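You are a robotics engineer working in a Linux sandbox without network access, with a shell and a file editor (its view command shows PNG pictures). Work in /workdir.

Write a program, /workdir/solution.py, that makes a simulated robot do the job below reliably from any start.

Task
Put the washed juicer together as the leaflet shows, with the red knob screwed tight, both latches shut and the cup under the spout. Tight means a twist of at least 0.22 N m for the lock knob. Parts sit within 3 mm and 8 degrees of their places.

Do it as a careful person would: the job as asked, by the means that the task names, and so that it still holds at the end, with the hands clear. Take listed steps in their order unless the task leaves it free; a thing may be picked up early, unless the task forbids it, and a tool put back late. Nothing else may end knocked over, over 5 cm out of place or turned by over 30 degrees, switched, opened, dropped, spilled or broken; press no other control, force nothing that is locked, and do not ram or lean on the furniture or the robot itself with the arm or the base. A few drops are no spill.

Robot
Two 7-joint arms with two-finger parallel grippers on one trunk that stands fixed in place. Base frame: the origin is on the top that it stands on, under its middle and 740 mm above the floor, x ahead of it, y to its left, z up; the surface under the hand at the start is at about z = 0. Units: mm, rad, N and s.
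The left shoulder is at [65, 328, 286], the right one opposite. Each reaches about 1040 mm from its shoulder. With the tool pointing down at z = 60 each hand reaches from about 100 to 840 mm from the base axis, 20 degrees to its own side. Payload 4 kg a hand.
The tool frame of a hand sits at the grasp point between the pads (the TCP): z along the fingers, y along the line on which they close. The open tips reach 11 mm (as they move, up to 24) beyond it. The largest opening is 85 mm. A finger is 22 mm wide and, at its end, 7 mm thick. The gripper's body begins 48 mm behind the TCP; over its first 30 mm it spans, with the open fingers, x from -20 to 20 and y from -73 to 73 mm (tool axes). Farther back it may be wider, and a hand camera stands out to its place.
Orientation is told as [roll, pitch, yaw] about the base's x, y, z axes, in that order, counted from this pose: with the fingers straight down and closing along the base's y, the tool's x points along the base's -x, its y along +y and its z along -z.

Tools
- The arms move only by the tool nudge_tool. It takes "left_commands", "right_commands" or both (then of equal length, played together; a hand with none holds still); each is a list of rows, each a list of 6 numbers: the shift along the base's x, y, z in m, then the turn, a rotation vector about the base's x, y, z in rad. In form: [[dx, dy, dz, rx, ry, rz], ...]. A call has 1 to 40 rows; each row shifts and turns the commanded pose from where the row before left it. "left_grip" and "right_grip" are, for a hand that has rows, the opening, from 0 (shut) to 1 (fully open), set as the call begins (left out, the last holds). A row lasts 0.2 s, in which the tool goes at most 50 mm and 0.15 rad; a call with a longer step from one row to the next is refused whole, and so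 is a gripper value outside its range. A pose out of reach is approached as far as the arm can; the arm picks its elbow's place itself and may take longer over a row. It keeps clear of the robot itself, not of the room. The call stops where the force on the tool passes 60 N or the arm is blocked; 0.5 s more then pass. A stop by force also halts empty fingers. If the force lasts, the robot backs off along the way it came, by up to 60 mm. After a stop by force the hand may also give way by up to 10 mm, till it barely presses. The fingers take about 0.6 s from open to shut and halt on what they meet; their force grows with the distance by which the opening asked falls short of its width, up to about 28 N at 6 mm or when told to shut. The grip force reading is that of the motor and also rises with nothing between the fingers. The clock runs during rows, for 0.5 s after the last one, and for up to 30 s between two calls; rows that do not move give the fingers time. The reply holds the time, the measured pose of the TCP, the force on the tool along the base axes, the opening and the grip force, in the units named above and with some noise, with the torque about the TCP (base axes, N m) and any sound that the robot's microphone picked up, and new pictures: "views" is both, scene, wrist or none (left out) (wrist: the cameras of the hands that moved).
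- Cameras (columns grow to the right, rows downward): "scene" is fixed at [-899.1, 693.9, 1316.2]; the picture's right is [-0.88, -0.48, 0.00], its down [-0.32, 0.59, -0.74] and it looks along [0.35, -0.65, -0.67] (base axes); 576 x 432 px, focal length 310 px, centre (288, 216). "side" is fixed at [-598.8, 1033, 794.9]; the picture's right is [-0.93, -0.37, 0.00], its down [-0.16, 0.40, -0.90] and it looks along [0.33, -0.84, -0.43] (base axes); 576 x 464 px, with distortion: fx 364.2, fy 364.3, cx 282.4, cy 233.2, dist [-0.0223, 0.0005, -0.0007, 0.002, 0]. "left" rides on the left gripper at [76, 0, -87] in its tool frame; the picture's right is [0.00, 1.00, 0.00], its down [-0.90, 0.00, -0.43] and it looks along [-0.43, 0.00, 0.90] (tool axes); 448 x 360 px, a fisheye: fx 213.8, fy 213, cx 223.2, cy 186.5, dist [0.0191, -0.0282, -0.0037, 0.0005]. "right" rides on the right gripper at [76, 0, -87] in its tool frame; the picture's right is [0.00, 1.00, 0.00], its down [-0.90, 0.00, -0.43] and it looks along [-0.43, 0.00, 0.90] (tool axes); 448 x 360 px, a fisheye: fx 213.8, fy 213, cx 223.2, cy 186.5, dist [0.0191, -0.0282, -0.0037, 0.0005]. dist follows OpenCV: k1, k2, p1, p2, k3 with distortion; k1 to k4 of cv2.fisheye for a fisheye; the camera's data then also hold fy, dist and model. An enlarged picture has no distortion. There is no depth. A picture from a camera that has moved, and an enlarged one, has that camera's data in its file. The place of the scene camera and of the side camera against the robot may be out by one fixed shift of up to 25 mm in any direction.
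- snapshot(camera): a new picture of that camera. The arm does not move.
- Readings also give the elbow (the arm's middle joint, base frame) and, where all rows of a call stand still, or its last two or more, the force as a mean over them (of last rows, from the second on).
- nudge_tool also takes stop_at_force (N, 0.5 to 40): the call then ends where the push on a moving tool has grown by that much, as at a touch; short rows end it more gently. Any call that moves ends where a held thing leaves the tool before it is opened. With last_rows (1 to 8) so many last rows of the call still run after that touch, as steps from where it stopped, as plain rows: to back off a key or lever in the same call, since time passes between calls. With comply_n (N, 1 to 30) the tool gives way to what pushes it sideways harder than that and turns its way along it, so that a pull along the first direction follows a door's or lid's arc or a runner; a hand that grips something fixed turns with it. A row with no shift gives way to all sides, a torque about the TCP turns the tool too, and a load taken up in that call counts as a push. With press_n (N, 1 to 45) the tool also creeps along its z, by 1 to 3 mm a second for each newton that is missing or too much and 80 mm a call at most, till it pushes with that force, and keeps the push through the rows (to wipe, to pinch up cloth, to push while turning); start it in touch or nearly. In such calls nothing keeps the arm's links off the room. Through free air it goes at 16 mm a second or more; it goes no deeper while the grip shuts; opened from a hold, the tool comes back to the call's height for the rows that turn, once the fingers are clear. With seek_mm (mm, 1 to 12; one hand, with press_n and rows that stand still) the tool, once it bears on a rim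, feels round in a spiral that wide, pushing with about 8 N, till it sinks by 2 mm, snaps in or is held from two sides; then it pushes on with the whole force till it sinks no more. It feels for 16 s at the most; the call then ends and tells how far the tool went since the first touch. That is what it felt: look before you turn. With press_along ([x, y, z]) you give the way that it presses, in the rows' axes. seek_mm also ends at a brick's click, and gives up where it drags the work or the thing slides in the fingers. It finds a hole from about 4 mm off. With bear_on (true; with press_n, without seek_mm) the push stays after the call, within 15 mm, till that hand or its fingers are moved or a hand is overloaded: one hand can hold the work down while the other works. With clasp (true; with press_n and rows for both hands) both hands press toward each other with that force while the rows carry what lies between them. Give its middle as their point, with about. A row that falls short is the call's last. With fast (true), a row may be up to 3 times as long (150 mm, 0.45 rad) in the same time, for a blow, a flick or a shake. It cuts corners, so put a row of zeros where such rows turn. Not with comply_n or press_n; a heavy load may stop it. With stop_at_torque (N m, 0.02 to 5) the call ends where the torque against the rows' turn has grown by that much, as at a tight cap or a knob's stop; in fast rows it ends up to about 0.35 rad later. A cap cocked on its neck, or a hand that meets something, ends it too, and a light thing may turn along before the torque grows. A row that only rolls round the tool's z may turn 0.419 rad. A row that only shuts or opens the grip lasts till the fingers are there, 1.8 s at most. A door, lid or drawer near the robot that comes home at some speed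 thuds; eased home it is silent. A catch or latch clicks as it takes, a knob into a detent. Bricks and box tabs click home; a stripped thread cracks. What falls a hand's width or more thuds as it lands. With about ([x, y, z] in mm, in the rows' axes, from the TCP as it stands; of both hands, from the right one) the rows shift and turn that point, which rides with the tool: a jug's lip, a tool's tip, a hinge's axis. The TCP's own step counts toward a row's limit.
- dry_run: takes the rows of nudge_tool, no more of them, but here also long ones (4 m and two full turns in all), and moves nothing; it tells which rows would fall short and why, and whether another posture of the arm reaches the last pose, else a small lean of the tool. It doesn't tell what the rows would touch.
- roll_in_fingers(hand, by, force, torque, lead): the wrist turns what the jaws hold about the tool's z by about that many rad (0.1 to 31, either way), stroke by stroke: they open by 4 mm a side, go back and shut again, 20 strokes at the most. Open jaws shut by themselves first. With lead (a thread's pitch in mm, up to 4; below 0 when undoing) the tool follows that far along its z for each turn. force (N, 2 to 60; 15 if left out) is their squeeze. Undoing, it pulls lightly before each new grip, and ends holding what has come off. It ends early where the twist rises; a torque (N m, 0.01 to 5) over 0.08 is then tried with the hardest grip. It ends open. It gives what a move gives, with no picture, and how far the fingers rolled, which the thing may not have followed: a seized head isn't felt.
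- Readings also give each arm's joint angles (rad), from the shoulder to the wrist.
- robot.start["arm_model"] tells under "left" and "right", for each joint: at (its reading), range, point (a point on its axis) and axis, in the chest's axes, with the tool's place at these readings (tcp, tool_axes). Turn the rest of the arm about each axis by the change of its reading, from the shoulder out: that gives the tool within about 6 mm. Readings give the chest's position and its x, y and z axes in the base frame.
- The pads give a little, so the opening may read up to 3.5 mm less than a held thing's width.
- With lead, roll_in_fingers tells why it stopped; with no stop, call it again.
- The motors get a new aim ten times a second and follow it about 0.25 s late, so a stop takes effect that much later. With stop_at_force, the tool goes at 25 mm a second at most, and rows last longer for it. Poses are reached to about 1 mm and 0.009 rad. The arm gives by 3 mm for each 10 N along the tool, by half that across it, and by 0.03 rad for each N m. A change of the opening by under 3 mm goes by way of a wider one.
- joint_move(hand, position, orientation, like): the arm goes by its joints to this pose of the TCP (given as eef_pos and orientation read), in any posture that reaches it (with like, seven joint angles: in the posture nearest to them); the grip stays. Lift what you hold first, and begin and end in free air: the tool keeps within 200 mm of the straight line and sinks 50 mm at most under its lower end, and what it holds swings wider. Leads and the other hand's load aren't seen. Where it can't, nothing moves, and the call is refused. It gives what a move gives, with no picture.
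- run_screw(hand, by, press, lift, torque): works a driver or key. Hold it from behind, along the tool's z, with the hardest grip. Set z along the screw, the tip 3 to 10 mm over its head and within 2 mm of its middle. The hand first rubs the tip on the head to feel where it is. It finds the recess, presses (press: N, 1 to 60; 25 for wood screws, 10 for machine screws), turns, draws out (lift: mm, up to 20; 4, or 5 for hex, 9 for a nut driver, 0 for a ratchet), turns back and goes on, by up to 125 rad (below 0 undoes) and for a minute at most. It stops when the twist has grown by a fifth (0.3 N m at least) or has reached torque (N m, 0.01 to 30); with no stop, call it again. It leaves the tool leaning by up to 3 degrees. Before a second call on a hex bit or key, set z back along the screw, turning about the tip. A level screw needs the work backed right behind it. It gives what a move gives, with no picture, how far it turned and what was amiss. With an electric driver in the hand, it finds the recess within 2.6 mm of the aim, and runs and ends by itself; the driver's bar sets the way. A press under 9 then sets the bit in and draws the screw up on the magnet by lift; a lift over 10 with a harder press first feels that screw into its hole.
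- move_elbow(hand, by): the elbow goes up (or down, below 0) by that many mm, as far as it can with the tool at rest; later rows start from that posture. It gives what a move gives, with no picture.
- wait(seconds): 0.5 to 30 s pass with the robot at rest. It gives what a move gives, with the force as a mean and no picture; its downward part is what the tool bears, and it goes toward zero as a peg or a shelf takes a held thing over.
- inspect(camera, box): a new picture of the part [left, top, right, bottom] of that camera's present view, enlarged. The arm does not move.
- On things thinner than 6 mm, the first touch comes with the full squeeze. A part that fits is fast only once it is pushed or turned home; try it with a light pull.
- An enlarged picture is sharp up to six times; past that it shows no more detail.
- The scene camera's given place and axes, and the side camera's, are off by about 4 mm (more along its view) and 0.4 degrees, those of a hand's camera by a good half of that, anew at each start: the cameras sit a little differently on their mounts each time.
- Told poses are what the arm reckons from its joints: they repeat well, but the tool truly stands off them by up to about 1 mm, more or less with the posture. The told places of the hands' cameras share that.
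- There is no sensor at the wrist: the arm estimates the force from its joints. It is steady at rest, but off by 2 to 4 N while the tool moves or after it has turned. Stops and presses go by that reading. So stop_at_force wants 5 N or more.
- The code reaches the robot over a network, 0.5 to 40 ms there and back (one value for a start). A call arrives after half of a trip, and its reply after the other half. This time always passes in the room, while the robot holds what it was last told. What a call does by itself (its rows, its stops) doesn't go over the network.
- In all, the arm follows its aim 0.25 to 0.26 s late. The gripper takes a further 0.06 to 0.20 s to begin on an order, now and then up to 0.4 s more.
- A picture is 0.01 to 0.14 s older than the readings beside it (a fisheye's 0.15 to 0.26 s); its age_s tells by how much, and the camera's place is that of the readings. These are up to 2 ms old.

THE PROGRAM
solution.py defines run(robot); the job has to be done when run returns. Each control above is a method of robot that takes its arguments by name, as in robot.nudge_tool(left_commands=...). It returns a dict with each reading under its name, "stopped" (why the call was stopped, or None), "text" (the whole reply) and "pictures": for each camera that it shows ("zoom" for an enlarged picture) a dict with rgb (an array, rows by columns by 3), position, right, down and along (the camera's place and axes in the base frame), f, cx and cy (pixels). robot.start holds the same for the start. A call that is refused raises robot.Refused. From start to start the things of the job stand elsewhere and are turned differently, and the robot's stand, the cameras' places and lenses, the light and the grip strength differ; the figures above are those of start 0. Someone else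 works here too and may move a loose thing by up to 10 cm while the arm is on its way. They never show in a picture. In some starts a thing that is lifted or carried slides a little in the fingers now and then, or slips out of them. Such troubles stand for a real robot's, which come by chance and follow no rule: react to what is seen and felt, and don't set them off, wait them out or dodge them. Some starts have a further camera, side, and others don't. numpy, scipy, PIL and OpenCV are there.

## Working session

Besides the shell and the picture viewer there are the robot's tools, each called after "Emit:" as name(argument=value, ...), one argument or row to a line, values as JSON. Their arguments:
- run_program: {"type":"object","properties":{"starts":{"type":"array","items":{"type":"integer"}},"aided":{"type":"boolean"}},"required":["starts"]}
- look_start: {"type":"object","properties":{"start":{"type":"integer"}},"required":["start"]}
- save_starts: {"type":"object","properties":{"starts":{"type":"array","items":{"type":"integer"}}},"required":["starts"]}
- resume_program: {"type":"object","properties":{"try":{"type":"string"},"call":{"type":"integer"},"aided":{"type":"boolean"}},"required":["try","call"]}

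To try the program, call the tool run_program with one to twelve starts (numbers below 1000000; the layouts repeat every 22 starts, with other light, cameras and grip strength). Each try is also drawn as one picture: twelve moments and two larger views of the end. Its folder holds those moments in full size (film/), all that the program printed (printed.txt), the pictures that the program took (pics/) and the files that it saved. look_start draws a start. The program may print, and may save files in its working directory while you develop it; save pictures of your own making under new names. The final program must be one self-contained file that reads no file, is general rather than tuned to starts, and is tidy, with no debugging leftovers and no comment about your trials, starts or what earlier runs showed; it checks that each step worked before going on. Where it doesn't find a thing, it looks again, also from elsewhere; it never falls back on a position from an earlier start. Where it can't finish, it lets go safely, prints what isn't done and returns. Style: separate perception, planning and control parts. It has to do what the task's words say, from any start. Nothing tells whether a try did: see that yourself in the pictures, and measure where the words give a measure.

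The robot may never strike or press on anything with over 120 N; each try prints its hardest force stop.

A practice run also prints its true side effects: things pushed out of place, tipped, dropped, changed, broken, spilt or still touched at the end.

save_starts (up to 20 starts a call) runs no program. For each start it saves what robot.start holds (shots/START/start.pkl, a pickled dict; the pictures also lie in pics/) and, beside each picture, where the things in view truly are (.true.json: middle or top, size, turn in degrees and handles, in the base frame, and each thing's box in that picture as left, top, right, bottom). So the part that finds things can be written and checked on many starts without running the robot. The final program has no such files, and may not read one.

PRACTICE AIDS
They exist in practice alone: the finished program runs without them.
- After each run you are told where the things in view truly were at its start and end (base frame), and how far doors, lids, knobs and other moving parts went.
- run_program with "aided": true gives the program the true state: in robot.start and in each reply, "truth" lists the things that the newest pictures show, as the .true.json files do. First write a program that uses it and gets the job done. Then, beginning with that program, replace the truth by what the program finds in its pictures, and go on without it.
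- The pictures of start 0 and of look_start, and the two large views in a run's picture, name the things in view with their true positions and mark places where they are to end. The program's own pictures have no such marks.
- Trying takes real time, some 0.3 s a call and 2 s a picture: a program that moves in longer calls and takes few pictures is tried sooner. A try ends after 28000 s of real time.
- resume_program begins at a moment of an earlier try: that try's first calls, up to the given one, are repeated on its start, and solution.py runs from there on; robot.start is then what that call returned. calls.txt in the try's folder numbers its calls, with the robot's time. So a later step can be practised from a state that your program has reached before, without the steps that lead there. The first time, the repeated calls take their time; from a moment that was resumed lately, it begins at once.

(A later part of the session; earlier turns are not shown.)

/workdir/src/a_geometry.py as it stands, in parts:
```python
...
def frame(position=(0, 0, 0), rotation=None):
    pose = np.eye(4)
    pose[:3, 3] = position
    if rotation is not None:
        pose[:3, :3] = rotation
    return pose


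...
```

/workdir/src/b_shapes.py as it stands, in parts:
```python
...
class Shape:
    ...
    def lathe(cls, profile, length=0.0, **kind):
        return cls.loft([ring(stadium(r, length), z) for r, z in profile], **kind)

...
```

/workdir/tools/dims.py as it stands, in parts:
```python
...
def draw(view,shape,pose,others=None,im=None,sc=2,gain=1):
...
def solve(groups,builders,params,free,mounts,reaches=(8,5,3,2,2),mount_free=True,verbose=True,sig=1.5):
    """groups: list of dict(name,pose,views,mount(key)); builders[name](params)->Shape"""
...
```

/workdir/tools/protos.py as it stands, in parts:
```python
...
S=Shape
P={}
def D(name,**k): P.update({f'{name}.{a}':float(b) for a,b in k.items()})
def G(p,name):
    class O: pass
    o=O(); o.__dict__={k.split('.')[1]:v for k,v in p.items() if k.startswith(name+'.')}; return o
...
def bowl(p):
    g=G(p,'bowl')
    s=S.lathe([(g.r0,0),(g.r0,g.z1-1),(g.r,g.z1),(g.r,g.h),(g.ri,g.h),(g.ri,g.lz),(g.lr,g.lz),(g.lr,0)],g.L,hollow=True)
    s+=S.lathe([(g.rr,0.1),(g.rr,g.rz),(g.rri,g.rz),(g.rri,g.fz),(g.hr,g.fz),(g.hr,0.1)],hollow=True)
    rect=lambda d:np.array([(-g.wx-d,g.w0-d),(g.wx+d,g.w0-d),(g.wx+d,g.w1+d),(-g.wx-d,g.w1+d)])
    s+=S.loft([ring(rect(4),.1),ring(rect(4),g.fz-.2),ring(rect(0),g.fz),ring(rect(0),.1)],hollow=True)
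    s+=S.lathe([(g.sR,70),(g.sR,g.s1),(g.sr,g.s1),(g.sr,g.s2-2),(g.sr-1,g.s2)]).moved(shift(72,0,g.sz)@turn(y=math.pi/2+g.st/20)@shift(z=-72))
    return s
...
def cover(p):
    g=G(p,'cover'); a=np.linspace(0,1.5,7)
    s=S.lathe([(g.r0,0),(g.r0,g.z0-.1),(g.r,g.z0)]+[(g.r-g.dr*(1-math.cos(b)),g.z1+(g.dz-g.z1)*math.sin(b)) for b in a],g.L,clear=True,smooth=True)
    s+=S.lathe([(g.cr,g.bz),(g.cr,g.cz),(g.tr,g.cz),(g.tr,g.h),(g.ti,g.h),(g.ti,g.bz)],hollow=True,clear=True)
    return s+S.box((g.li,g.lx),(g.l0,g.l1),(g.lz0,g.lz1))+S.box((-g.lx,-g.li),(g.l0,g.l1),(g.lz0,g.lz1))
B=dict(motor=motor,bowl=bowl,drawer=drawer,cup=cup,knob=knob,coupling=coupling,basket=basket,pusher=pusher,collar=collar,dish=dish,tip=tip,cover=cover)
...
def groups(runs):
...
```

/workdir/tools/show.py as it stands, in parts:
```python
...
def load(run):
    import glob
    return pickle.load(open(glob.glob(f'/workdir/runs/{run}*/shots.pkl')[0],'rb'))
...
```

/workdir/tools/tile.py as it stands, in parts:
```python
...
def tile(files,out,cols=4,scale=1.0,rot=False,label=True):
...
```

View /workdir/view/a.png

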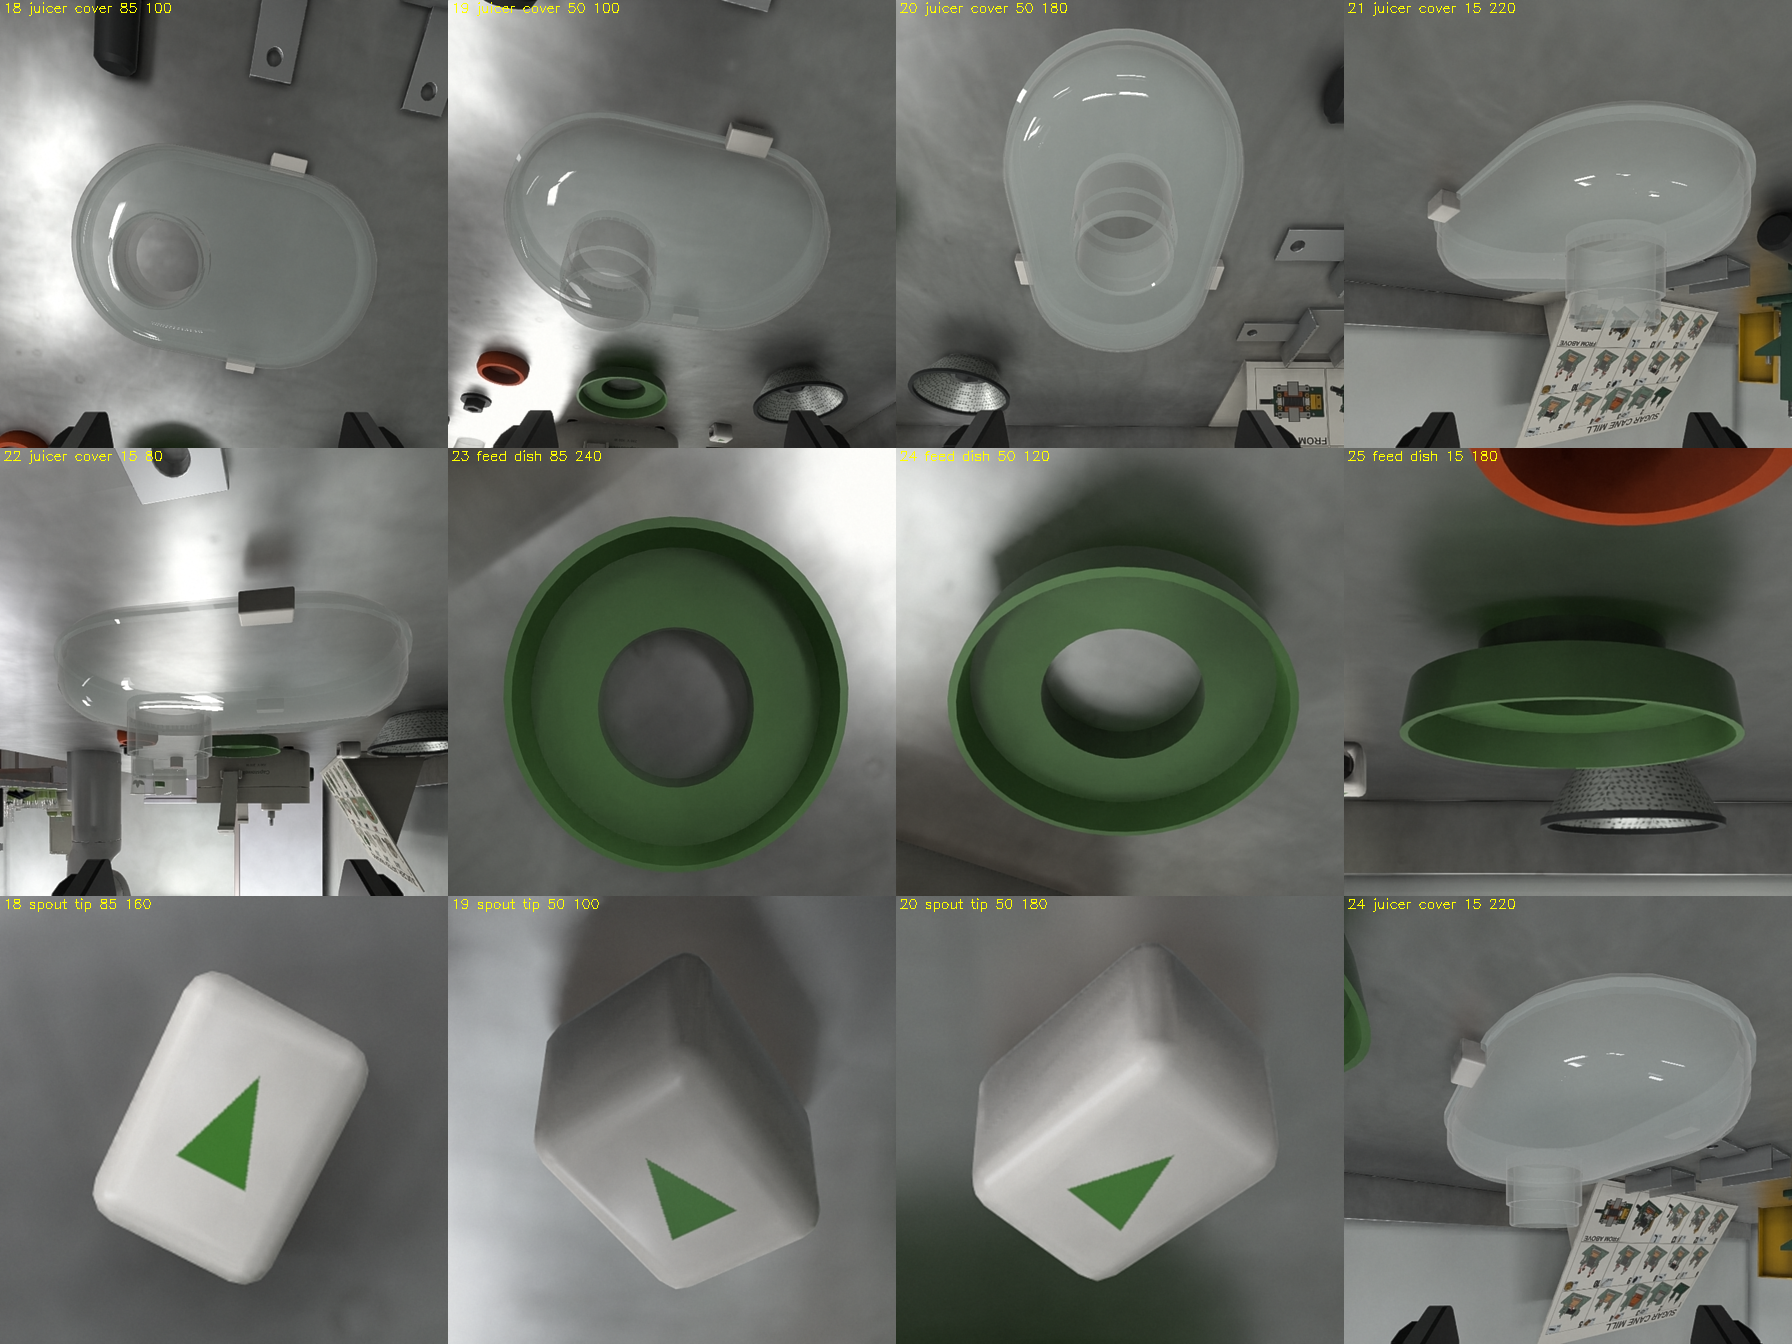

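```bash
cd /workdir/tools; cat > d4.py <<'EOF'
from protos import *
import protos
P3=pickle.load(open('/tmp/P3.pkl','rb')); _,m0,P2=pickle.load(open('/tmp/gs2.pkl','rb'))
P.update(P2); P.update({k:v for k,v in P3.items() if k.split('.')[0] in('motor','bowl')})
D('dish',R=55,h=30,Ri=52.5,fr=49,fz=18,hr=25,hz=14,R0=51.5,z0=15,r0=28,z1=11)
def dish(p):
    g=G(p,'dish'); return S.lathe([(g.r0,0),(g.r0,g.z1),(g.R0,g.z0),(g.R,g.h),(g.Ri,g.h),(g.fr,g.fz),(g.hr,g.hz),(g.hr,0)],hollow=True)
B['dish']=dish
D('collar',R=28,z1=11,Rt=25.7,h=15,ri=21.2,c=1.5,R0=28)
def collar(p):
    g=G(p,'collar'); return S.lathe([(g.R0,0),(g.R,g.z1),(g.Rt,g.h),(g.ri,g.h),(g.ri,g.c),(g.ri+g.c,0)],hollow=True)
B['collar']=collar
D('tip',x=33,y=24,h=25,r=3,a0=-3.5,a1=7.4,aw=4.1)
D('cover',r=72,L=80,z1=15,z0=4,r0=68.5,dr=26,dz=41,cr=26.2,cz=64,tr=24.2,ti=23,bz=30,lx=80.5,l0=-81,l1=-57,lz0=5.6,lz1=15,li=70,h=80)
runs=['007_start21','008_start14','009_start6','009_start8']
gs=[g for g in groups(runs) if g['name'] in('dish','collar','tip','cover') or g['mount'].startswith('007') and g['name'] in('cup','knob')]
mounts={r:np.eye(4) for r in runs}; mounts['007_start21']=m0['007']
solve(gs,B,P,[],mounts,reaches=(30,20,12,8))
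free=['dish.'+k for k in 'R Ri fr fz hr hz R0 z0 r0'.split()]+['collar.'+k for k in 'R z1 Rt ri R0'.split()]+['tip.'+k for k in 'x y h r a0 a1 aw'.split()]+['cover.'+k for k in 'r L cr cz tr ti bz lx l0 l1 lz0 lz1 li dr dz z1 z0 r0'.split()]
solve(gs,B,P,free,mounts,reaches=(12,8,6,4,3,2))
ims=[draw(v,B[g['name']](P),g['pose'],sc=1) for g in gs if g['name'] in('dish','collar','tip','cover') for v in g['views'][-2:]]
print(len(ims)); tile(ims[:20],'/workdir/view/a.png',5,0.9)
pickle.dump(P,open('/tmp/P4.pkl','wb'))
EOF
time python3 d4.py
```

```text
007_start21 [ 3.38 -1.6  -3.24] [0.34 0.04 0.13]
008_start14 [ 1.53 -3.84 -1.18] [-0.53  0.51  0.11]
009_start6 [ 0.07 -2.58 -1.58] [-0.21 -0.1  -0.09]
009_start8 [-1.93 -1.25  4.18] [-0.27  0.22  0.24]
dish.R 55.10(0.08); dish.Ri 52.53(0.08); dish.fr 49.00(1.50); dish.fz 18.00(1.50); dish.hr 27.31(0.04); dish.hz 15.44(0.06); dish.R0 52.04(0.09); dish.z0 14.38(0.08); dish.r0 30.58(0.22); collar.R 28.08(0.07); collar.z1 9.10(0.21); collar.Rt 25.13(0.06); collar.ri 20.73(0.05); collar.R0 28.18(0.08); tip.x 33.11(0.06); tip.y 25.12(0.05); tip.h 25.23(0.08); tip.r 4.33(0.06); tip.a0 -4.98(0.03); tip.a1 7.90(0.10); tip.aw 4.75(0.04); cover.r 71.96(0.11); cover.L 80.57(0.15); cover.cr 27.11(0.05); cover.cz 64.21(0.06); cover.tr 24.43(0.05); cover.ti 24.16(0.05); cover.bz 28.53(0.10); cover.lx 80.14(0.12); cover.l0 -80.56(0.16); cover.l1 -56.81(0.15); cover.lz0 5.76(0.16); cover.lz1 14.90(0.12); cover.li 69.61(0.12); cover.dr 20.12(0.58); cover.dz 39.92(0.18); cover.z1 14.87(0.48); cover.z0 5.11(0.12); cover.r0 67.70(0.13)
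007_start21 [ 3.08 -2.07 -3.25] [0.1  0.06 0.05]
008_start14 [ 2.29 -2.55 -1.88] [-0.2   0.33 -0.02]
009_start6 [-0.37 -2.48 -1.64] [-0.23  0.02 -0.06]
009_start8 [-1.22 -1.01  4.33] [-0.19  0.2   0.16]
20
real	0m43.774s
user	0m46.676s
sys	0m7.083s
```

View /workdir/view/a.png

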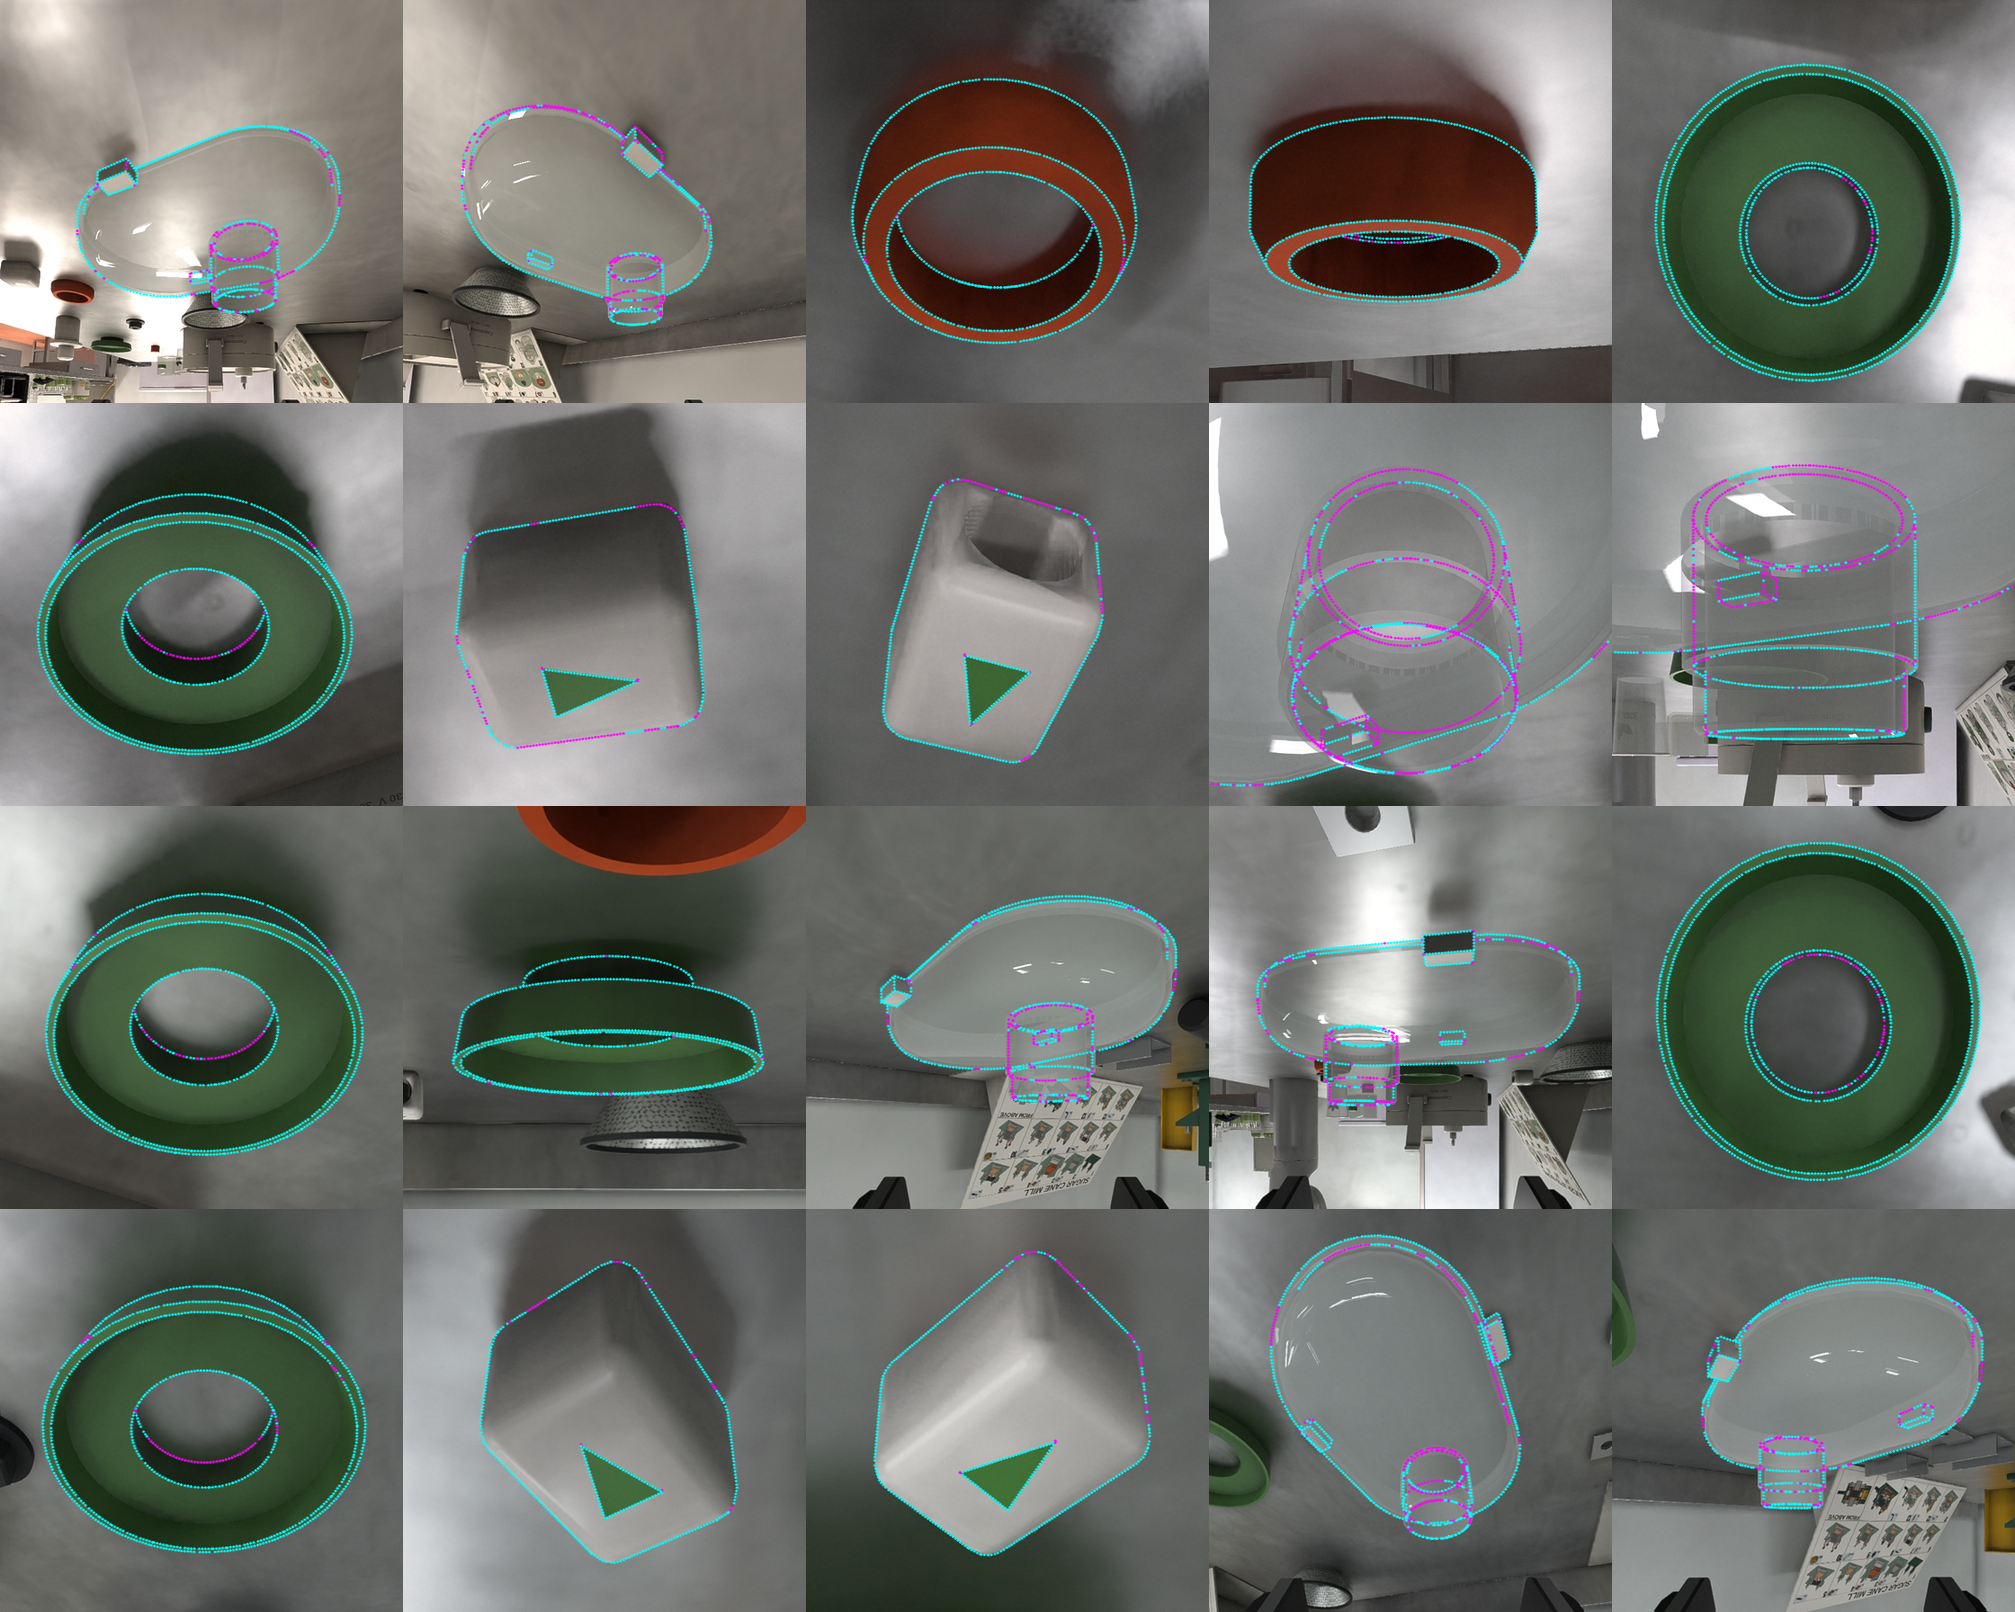

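```bash
cd /workdir/tools; cat > d5.py <<'EOF'
from protos import *
P.update(pickle.load(open('/tmp/P4.pkl','rb'))); _,m0,_=pickle.load(open('/tmp/gs2.pkl','rb'))
D('cover',cr=29,tr=26.6,ti=23.8,bz=29,dr=22,L=80,l0=-80,l1=-56)
runs=['007_start21','008_start14','009_start6','009_start8']
def M(t,r): return frame(t,rot(np.radians(r)))
mounts={'007_start21':M([3.08,-2.07,-3.25],[.1,.06,.05]),'008_start14':M([2.29,-2.55,-1.88],[-.2,.33,-.02]),'009_start6':M([-.37,-2.48,-1.64],[-.23,.02,-.06]),'009_start8':M([-1.22,-1.01,4.33],[-.19,.2,.16])}
gs=[g for g in groups(runs) if g['name']=='cover']
solve(gs,B,P,[],mounts,reaches=(14,10,8),mount_free=False)
free=['cover.'+k for k in 'r L cr cz tr ti bz lx l0 l1 lz0 lz1 li dr dz z1 z0 r0'.split()]
solve(gs,B,P,free,mounts,reaches=(8,6,4,3,2),mount_free=False)
ims=[draw(v,B[g['name']](P),g['pose'],sc=1) for g in gs[1:3] for v in g['views'][:3]]
runs=['009_start3','009_start9','009_start12','007_start21']
gs=[g for g in groups(runs) if g['name']=='bowl']; mounts={r:np.eye(4) for r in runs}; mounts['007_start21']=m0['007']
D('bowl',sz=20,sr=8,sR=10.6,r0=68.7,z1=5)
solve(gs,B,P,[],mounts,reaches=(20,12,8))
free=['bowl.'+k for k in 'z1 r0 sz sr sR s1 s2 lr lz'.split()]
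solve(gs,B,P,free,mounts,reaches=(12,8,6,4,3,2))
ims+=[draw(g['views'][i],bowl(P),g['pose'],sc=1,gain=1.5) for g in gs[:2] for i in (1,3,4)]
tile(ims,'/workdir/view/a.png',4,1)
pickle.dump(P,open('/tmp/P5.pkl','wb'))
EOF
time python3 d5.py
```

```text
007_start21 [ 3.08 -2.07 -3.25] [0.1  0.06 0.05]
008_start14 [ 2.29 -2.55 -1.88] [-0.2   0.33 -0.02]
009_start6 [-0.37 -2.48 -1.64] [-0.23  0.02 -0.06]
009_start8 [-1.22 -1.01  4.33] [-0.19  0.2   0.16]
cover.r 71.96(1.50); cover.L 80.00(1.50); cover.cr 29.00(1.50); cover.cz 64.21(1.50); cover.tr 26.60(1.50); cover.ti 23.80(1.50); cover.bz 29.00(1.50); cover.lx 80.14(1.50); cover.l0 -80.00(1.50); cover.l1 -56.00(1.50); cover.lz0 5.76(1.50); cover.lz1 14.90(1.50); cover.li 69.61(1.50); cover.dr 22.00(1.50); cover.dz 39.92(1.50); cover.z1 14.87(1.50); cover.z0 5.11(1.50); cover.r0 67.70(1.50)
007_start21 [ 3.08 -2.07 -3.25] [0.1  0.06 0.05]
008_start14 [ 2.29 -2.55 -1.88] [-0.2   0.33 -0.02]
009_start6 [-0.37 -2.48 -1.64] [-0.23  0.02 -0.06]
009_start8 [-1.22 -1.01  4.33] [-0.19  0.2   0.16]

009_start3 [ 1.33 -0.87 -3.28] [0.03 0.3  0.17]
009_start9 [ 0.53 -3.1  -2.39] [-0.38  0.39  0.17]
009_start12 [ 1.18 -2.53  0.87] [-0.43  0.08 -0.01]
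007_start21 [ 1.93 -0.31 -2.29] [0.34 0.28 0.04]
bowl.z1 7.95(0.05); bowl.r0 67.93(0.09); bowl.sz 19.89(0.04); bowl.sr 7.85(0.02); bowl.sR 10.86(0.03); bowl.s1 84.55(0.04); bowl.s2 107.83(0.06); bowl.lr 65.38(0.04); bowl.lz 4.43(0.10)
009_start3 [ 0.93 -1.22 -2.09] [0.   0.34 0.08]
009_start9 [ 1.13 -3.25 -2.46] [-0.41  0.22  0.11]
009_start12 [ 1.48 -2.13  0.89] [-0.31  0.03  0.03]
007_start21 [ 2.19 -1.5  -1.78] [ 0.14  0.25 -0.06]
real	0m34.240s
user	0m39.620s
sys	0m1.483s
```

View /workdir/view/a.png

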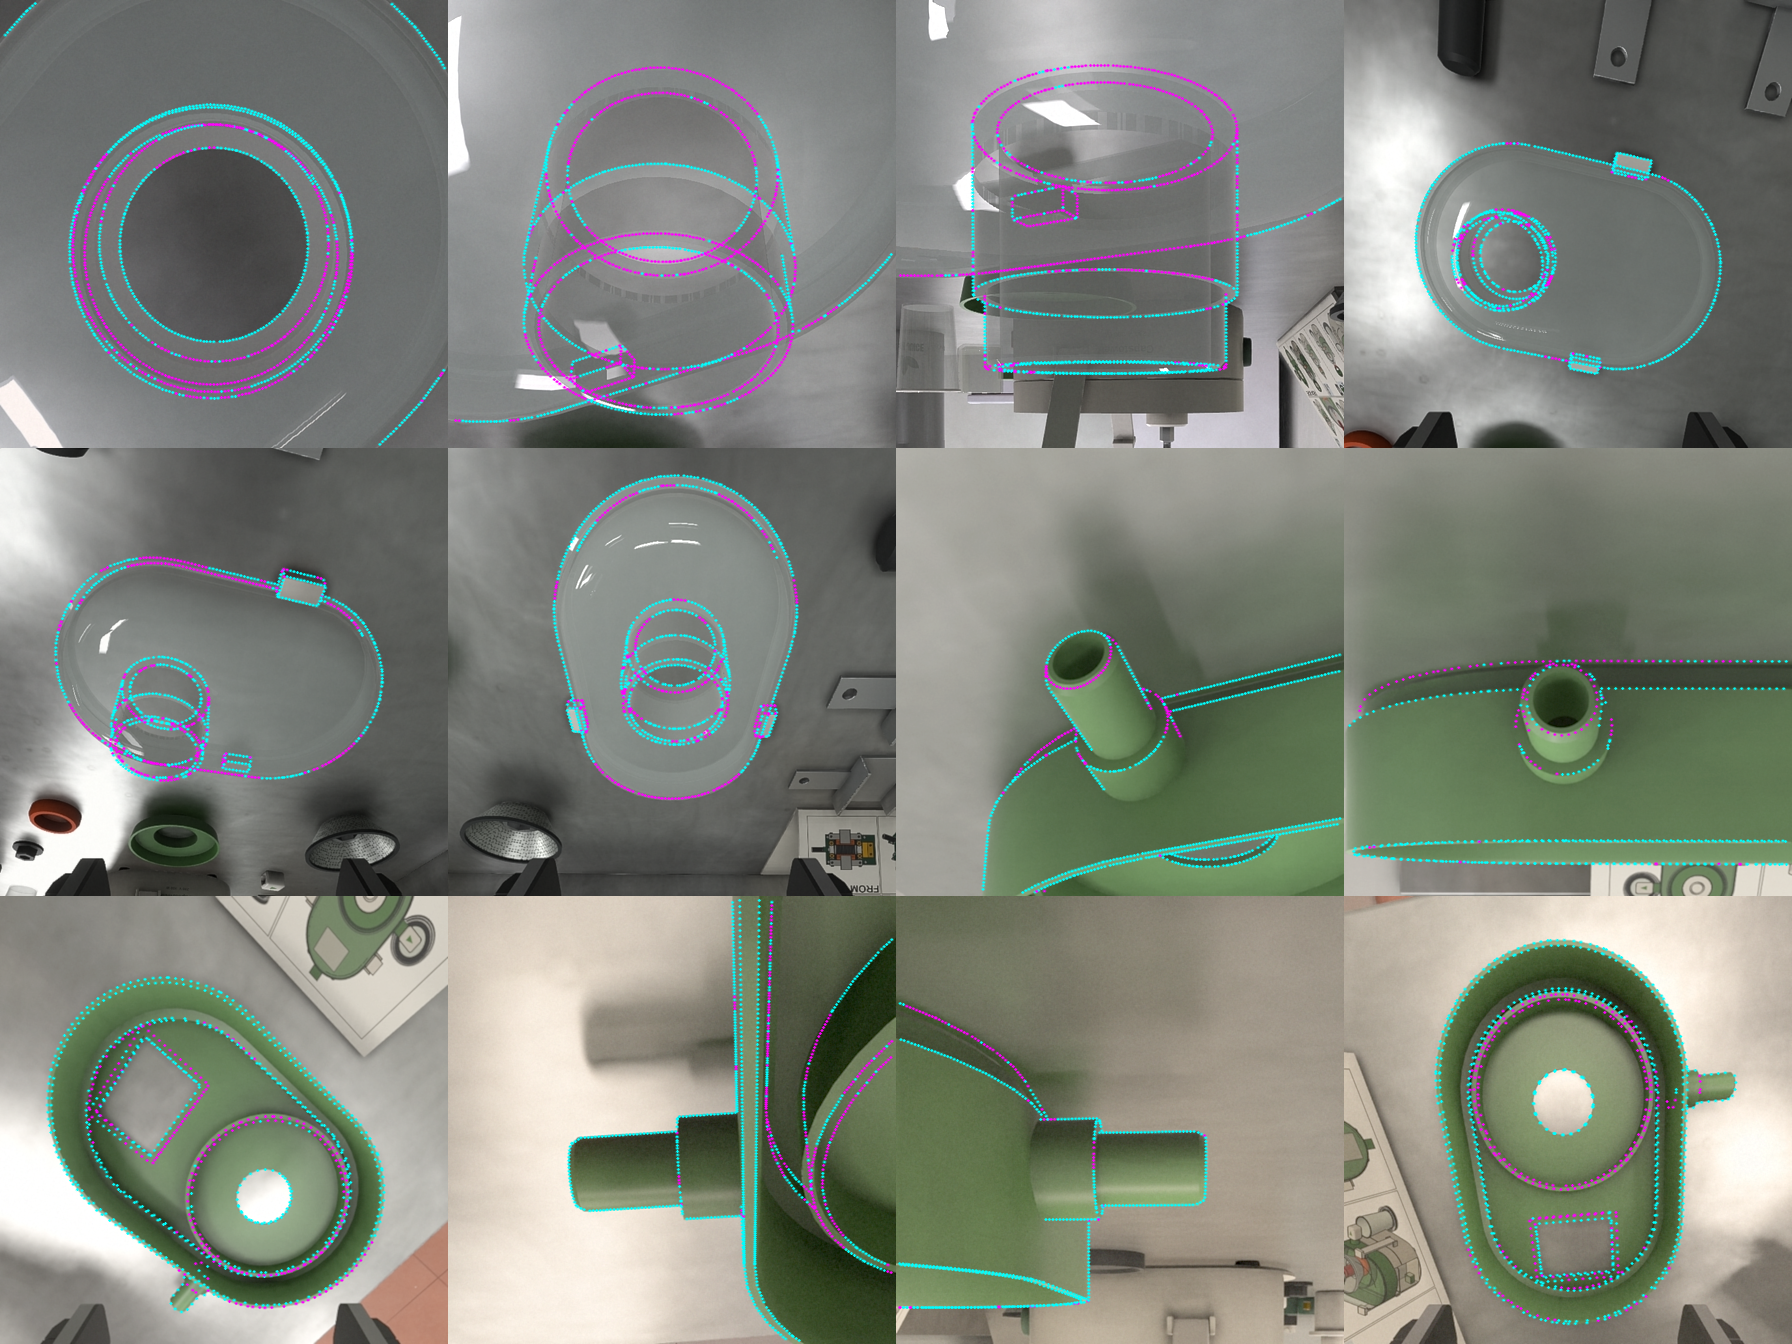

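```bash
cd /workdir/tools; cat > d6.py <<'EOF'
from protos import *
P.update(pickle.load(open('/tmp/P5.pkl','rb'))); _,m0,_=pickle.load(open('/tmp/gs2.pkl','rb'))
def chute(p):
    g=G(p,'cover')
    return S.lathe([(g.cr,g.bz),(g.cr,g.cz),(g.tr,g.cz),(g.tr,g.h),(g.ti,g.h),(g.ti,g.bz)],hollow=True,clear=True)+S.box((g.li,g.lx),(g.l0,g.l1),(g.lz0,g.lz1))+S.box((-g.lx,-g.li),(g.l0,g.l1),(g.lz0,g.lz1))
print(cover(P).edges.shape, cover({**P,'cover.cr':29.01}).edges.shape)
D('cover',cr=29.1,tr=26.5,ti=23.7,bz=34.,dr=22.1,L=80.1,l0=-80.1,l1=-56.1)
runs=['007_start21','008_start14','009_start6','009_start8']
def M(t,r): return frame(t,rot(np.radians(r)))
mounts={'007_start21':M([3.08,-2.07,-3.25],[.1,.06,.05]),'008_start14':M([2.29,-2.55,-1.88],[-.2,.33,-.02]),'009_start6':M([-.37,-2.48,-1.64],[-.23,.02,-.06]),'009_start8':M([-1.22,-1.01,4.33],[-.19,.2,.16])}
gs=[g for g in groups(runs) if g['name'] in('cover','dish','tip')]
exec(open('d4.py').read().split("def dish")[1].join(["def dish",""]).split("D('collar'")[0])
solve(gs,B,P,[],mounts,reaches=(20,14,10,8),verbose=False)
free=['cover.'+k for k in 'r L cr cz tr ti bz lx l0 l1 lz0 lz1 li dr dz z1 z0 r0'.split()]
solve(gs,B,P,free,mounts,reaches=(8,6,4,3,2))
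gs=[g for g in gs if g['name']=='cover']
ims=[draw(v,B[g['name']](P),g['pose'],sc=1) for g in gs[1:3] for v in g['views'][:4]]
runs=['009_start3','009_start9','009_start12','007_start21']
gs=[g for g in groups(runs) if g['name']=='bowl']; mounts={r:np.eye(4) for r in runs}; mounts['007_start21']=m0['007']
D('bowl',rr=59.6,rri=57.1,lr=66,lz=8)
solve(gs,B,P,[],mounts,reaches=(20,12,8),verbose=False)
free=['bowl.'+k for k in 'z1 r0 lr lz rr rri rz fz hr wx w0 w1 ri'.split()]
solve(gs,B,P,free,mounts,reaches=(6,4,3,2))
ims+=[draw(g['views'][i],bowl(P),g['pose'],sc=1,gain=1.5) for g in gs[:2] for i in (4,5)]
tile(ims,'/workdir/view/a.png',4,1)
pickle.dump(P,open('/tmp/P6.pkl','wb'))
EOF
time python3 d6.py
```

```text
(1206, 2, 3) (1206, 2, 3)
cover.r 71.80(0.10); cover.L 79.97(0.13); cover.cr 29.09(0.04); cover.cz 63.92(0.05); cover.tr 26.44(0.04); cover.ti 23.38(0.04); cover.bz 32.34(0.11); cover.lx 79.89(0.11); cover.l0 -79.85(0.15); cover.l1 -56.26(0.15); cover.lz0 6.41(0.17); cover.lz1 15.56(0.11); cover.li 69.31(0.12); cover.dr 17.48(0.54); cover.dz 39.43(0.17); cover.z1 15.12(0.46); cover.z0 5.87(0.11); cover.r0 66.43(0.11)
007_start21 [ 4.01 -2.06 -2.3 ] [ 0.06 -0.11  0.04]
008_start14 [ 3.3  -2.23 -1.86] [-0.12 -0.13  0.18]
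009_start6 [-1.1  -1.72 -1.23] [-0.11  0.17 -0.09]
009_start8 [-1.37 -0.64  4.41] [-0.1   0.27  0.15]
bowl.z1 7.97(0.05); bowl.r0 67.92(0.08); bowl.lr 65.01(0.04); bowl.lz 6.28(0.11); bowl.rr 58.68(0.03); bowl.rri 56.04(0.03); bowl.rz 20.53(0.05); bowl.fz 3.14(0.10); bowl.hr 20.90(0.07); bowl.wx 29.98(0.08); bowl.w0 -131.79(0.11); bowl.w1 -84.88(0.11); bowl.ri 69.80(0.02)
009_start3 [ 0.19 -1.13 -2.22] [0.01 0.57 0.14]
009_start9 [ 0.51 -2.77 -3.22] [-0.37  0.33  0.19]
009_start12 [ 0.99 -1.9   0.56] [-0.32  0.17  0.06]
007_start21 [ 2.31 -1.49 -2.15] [ 0.08  0.2  -0.04]
real	0m37.267s
user	0m44.055s
sys	0m2.022s
```

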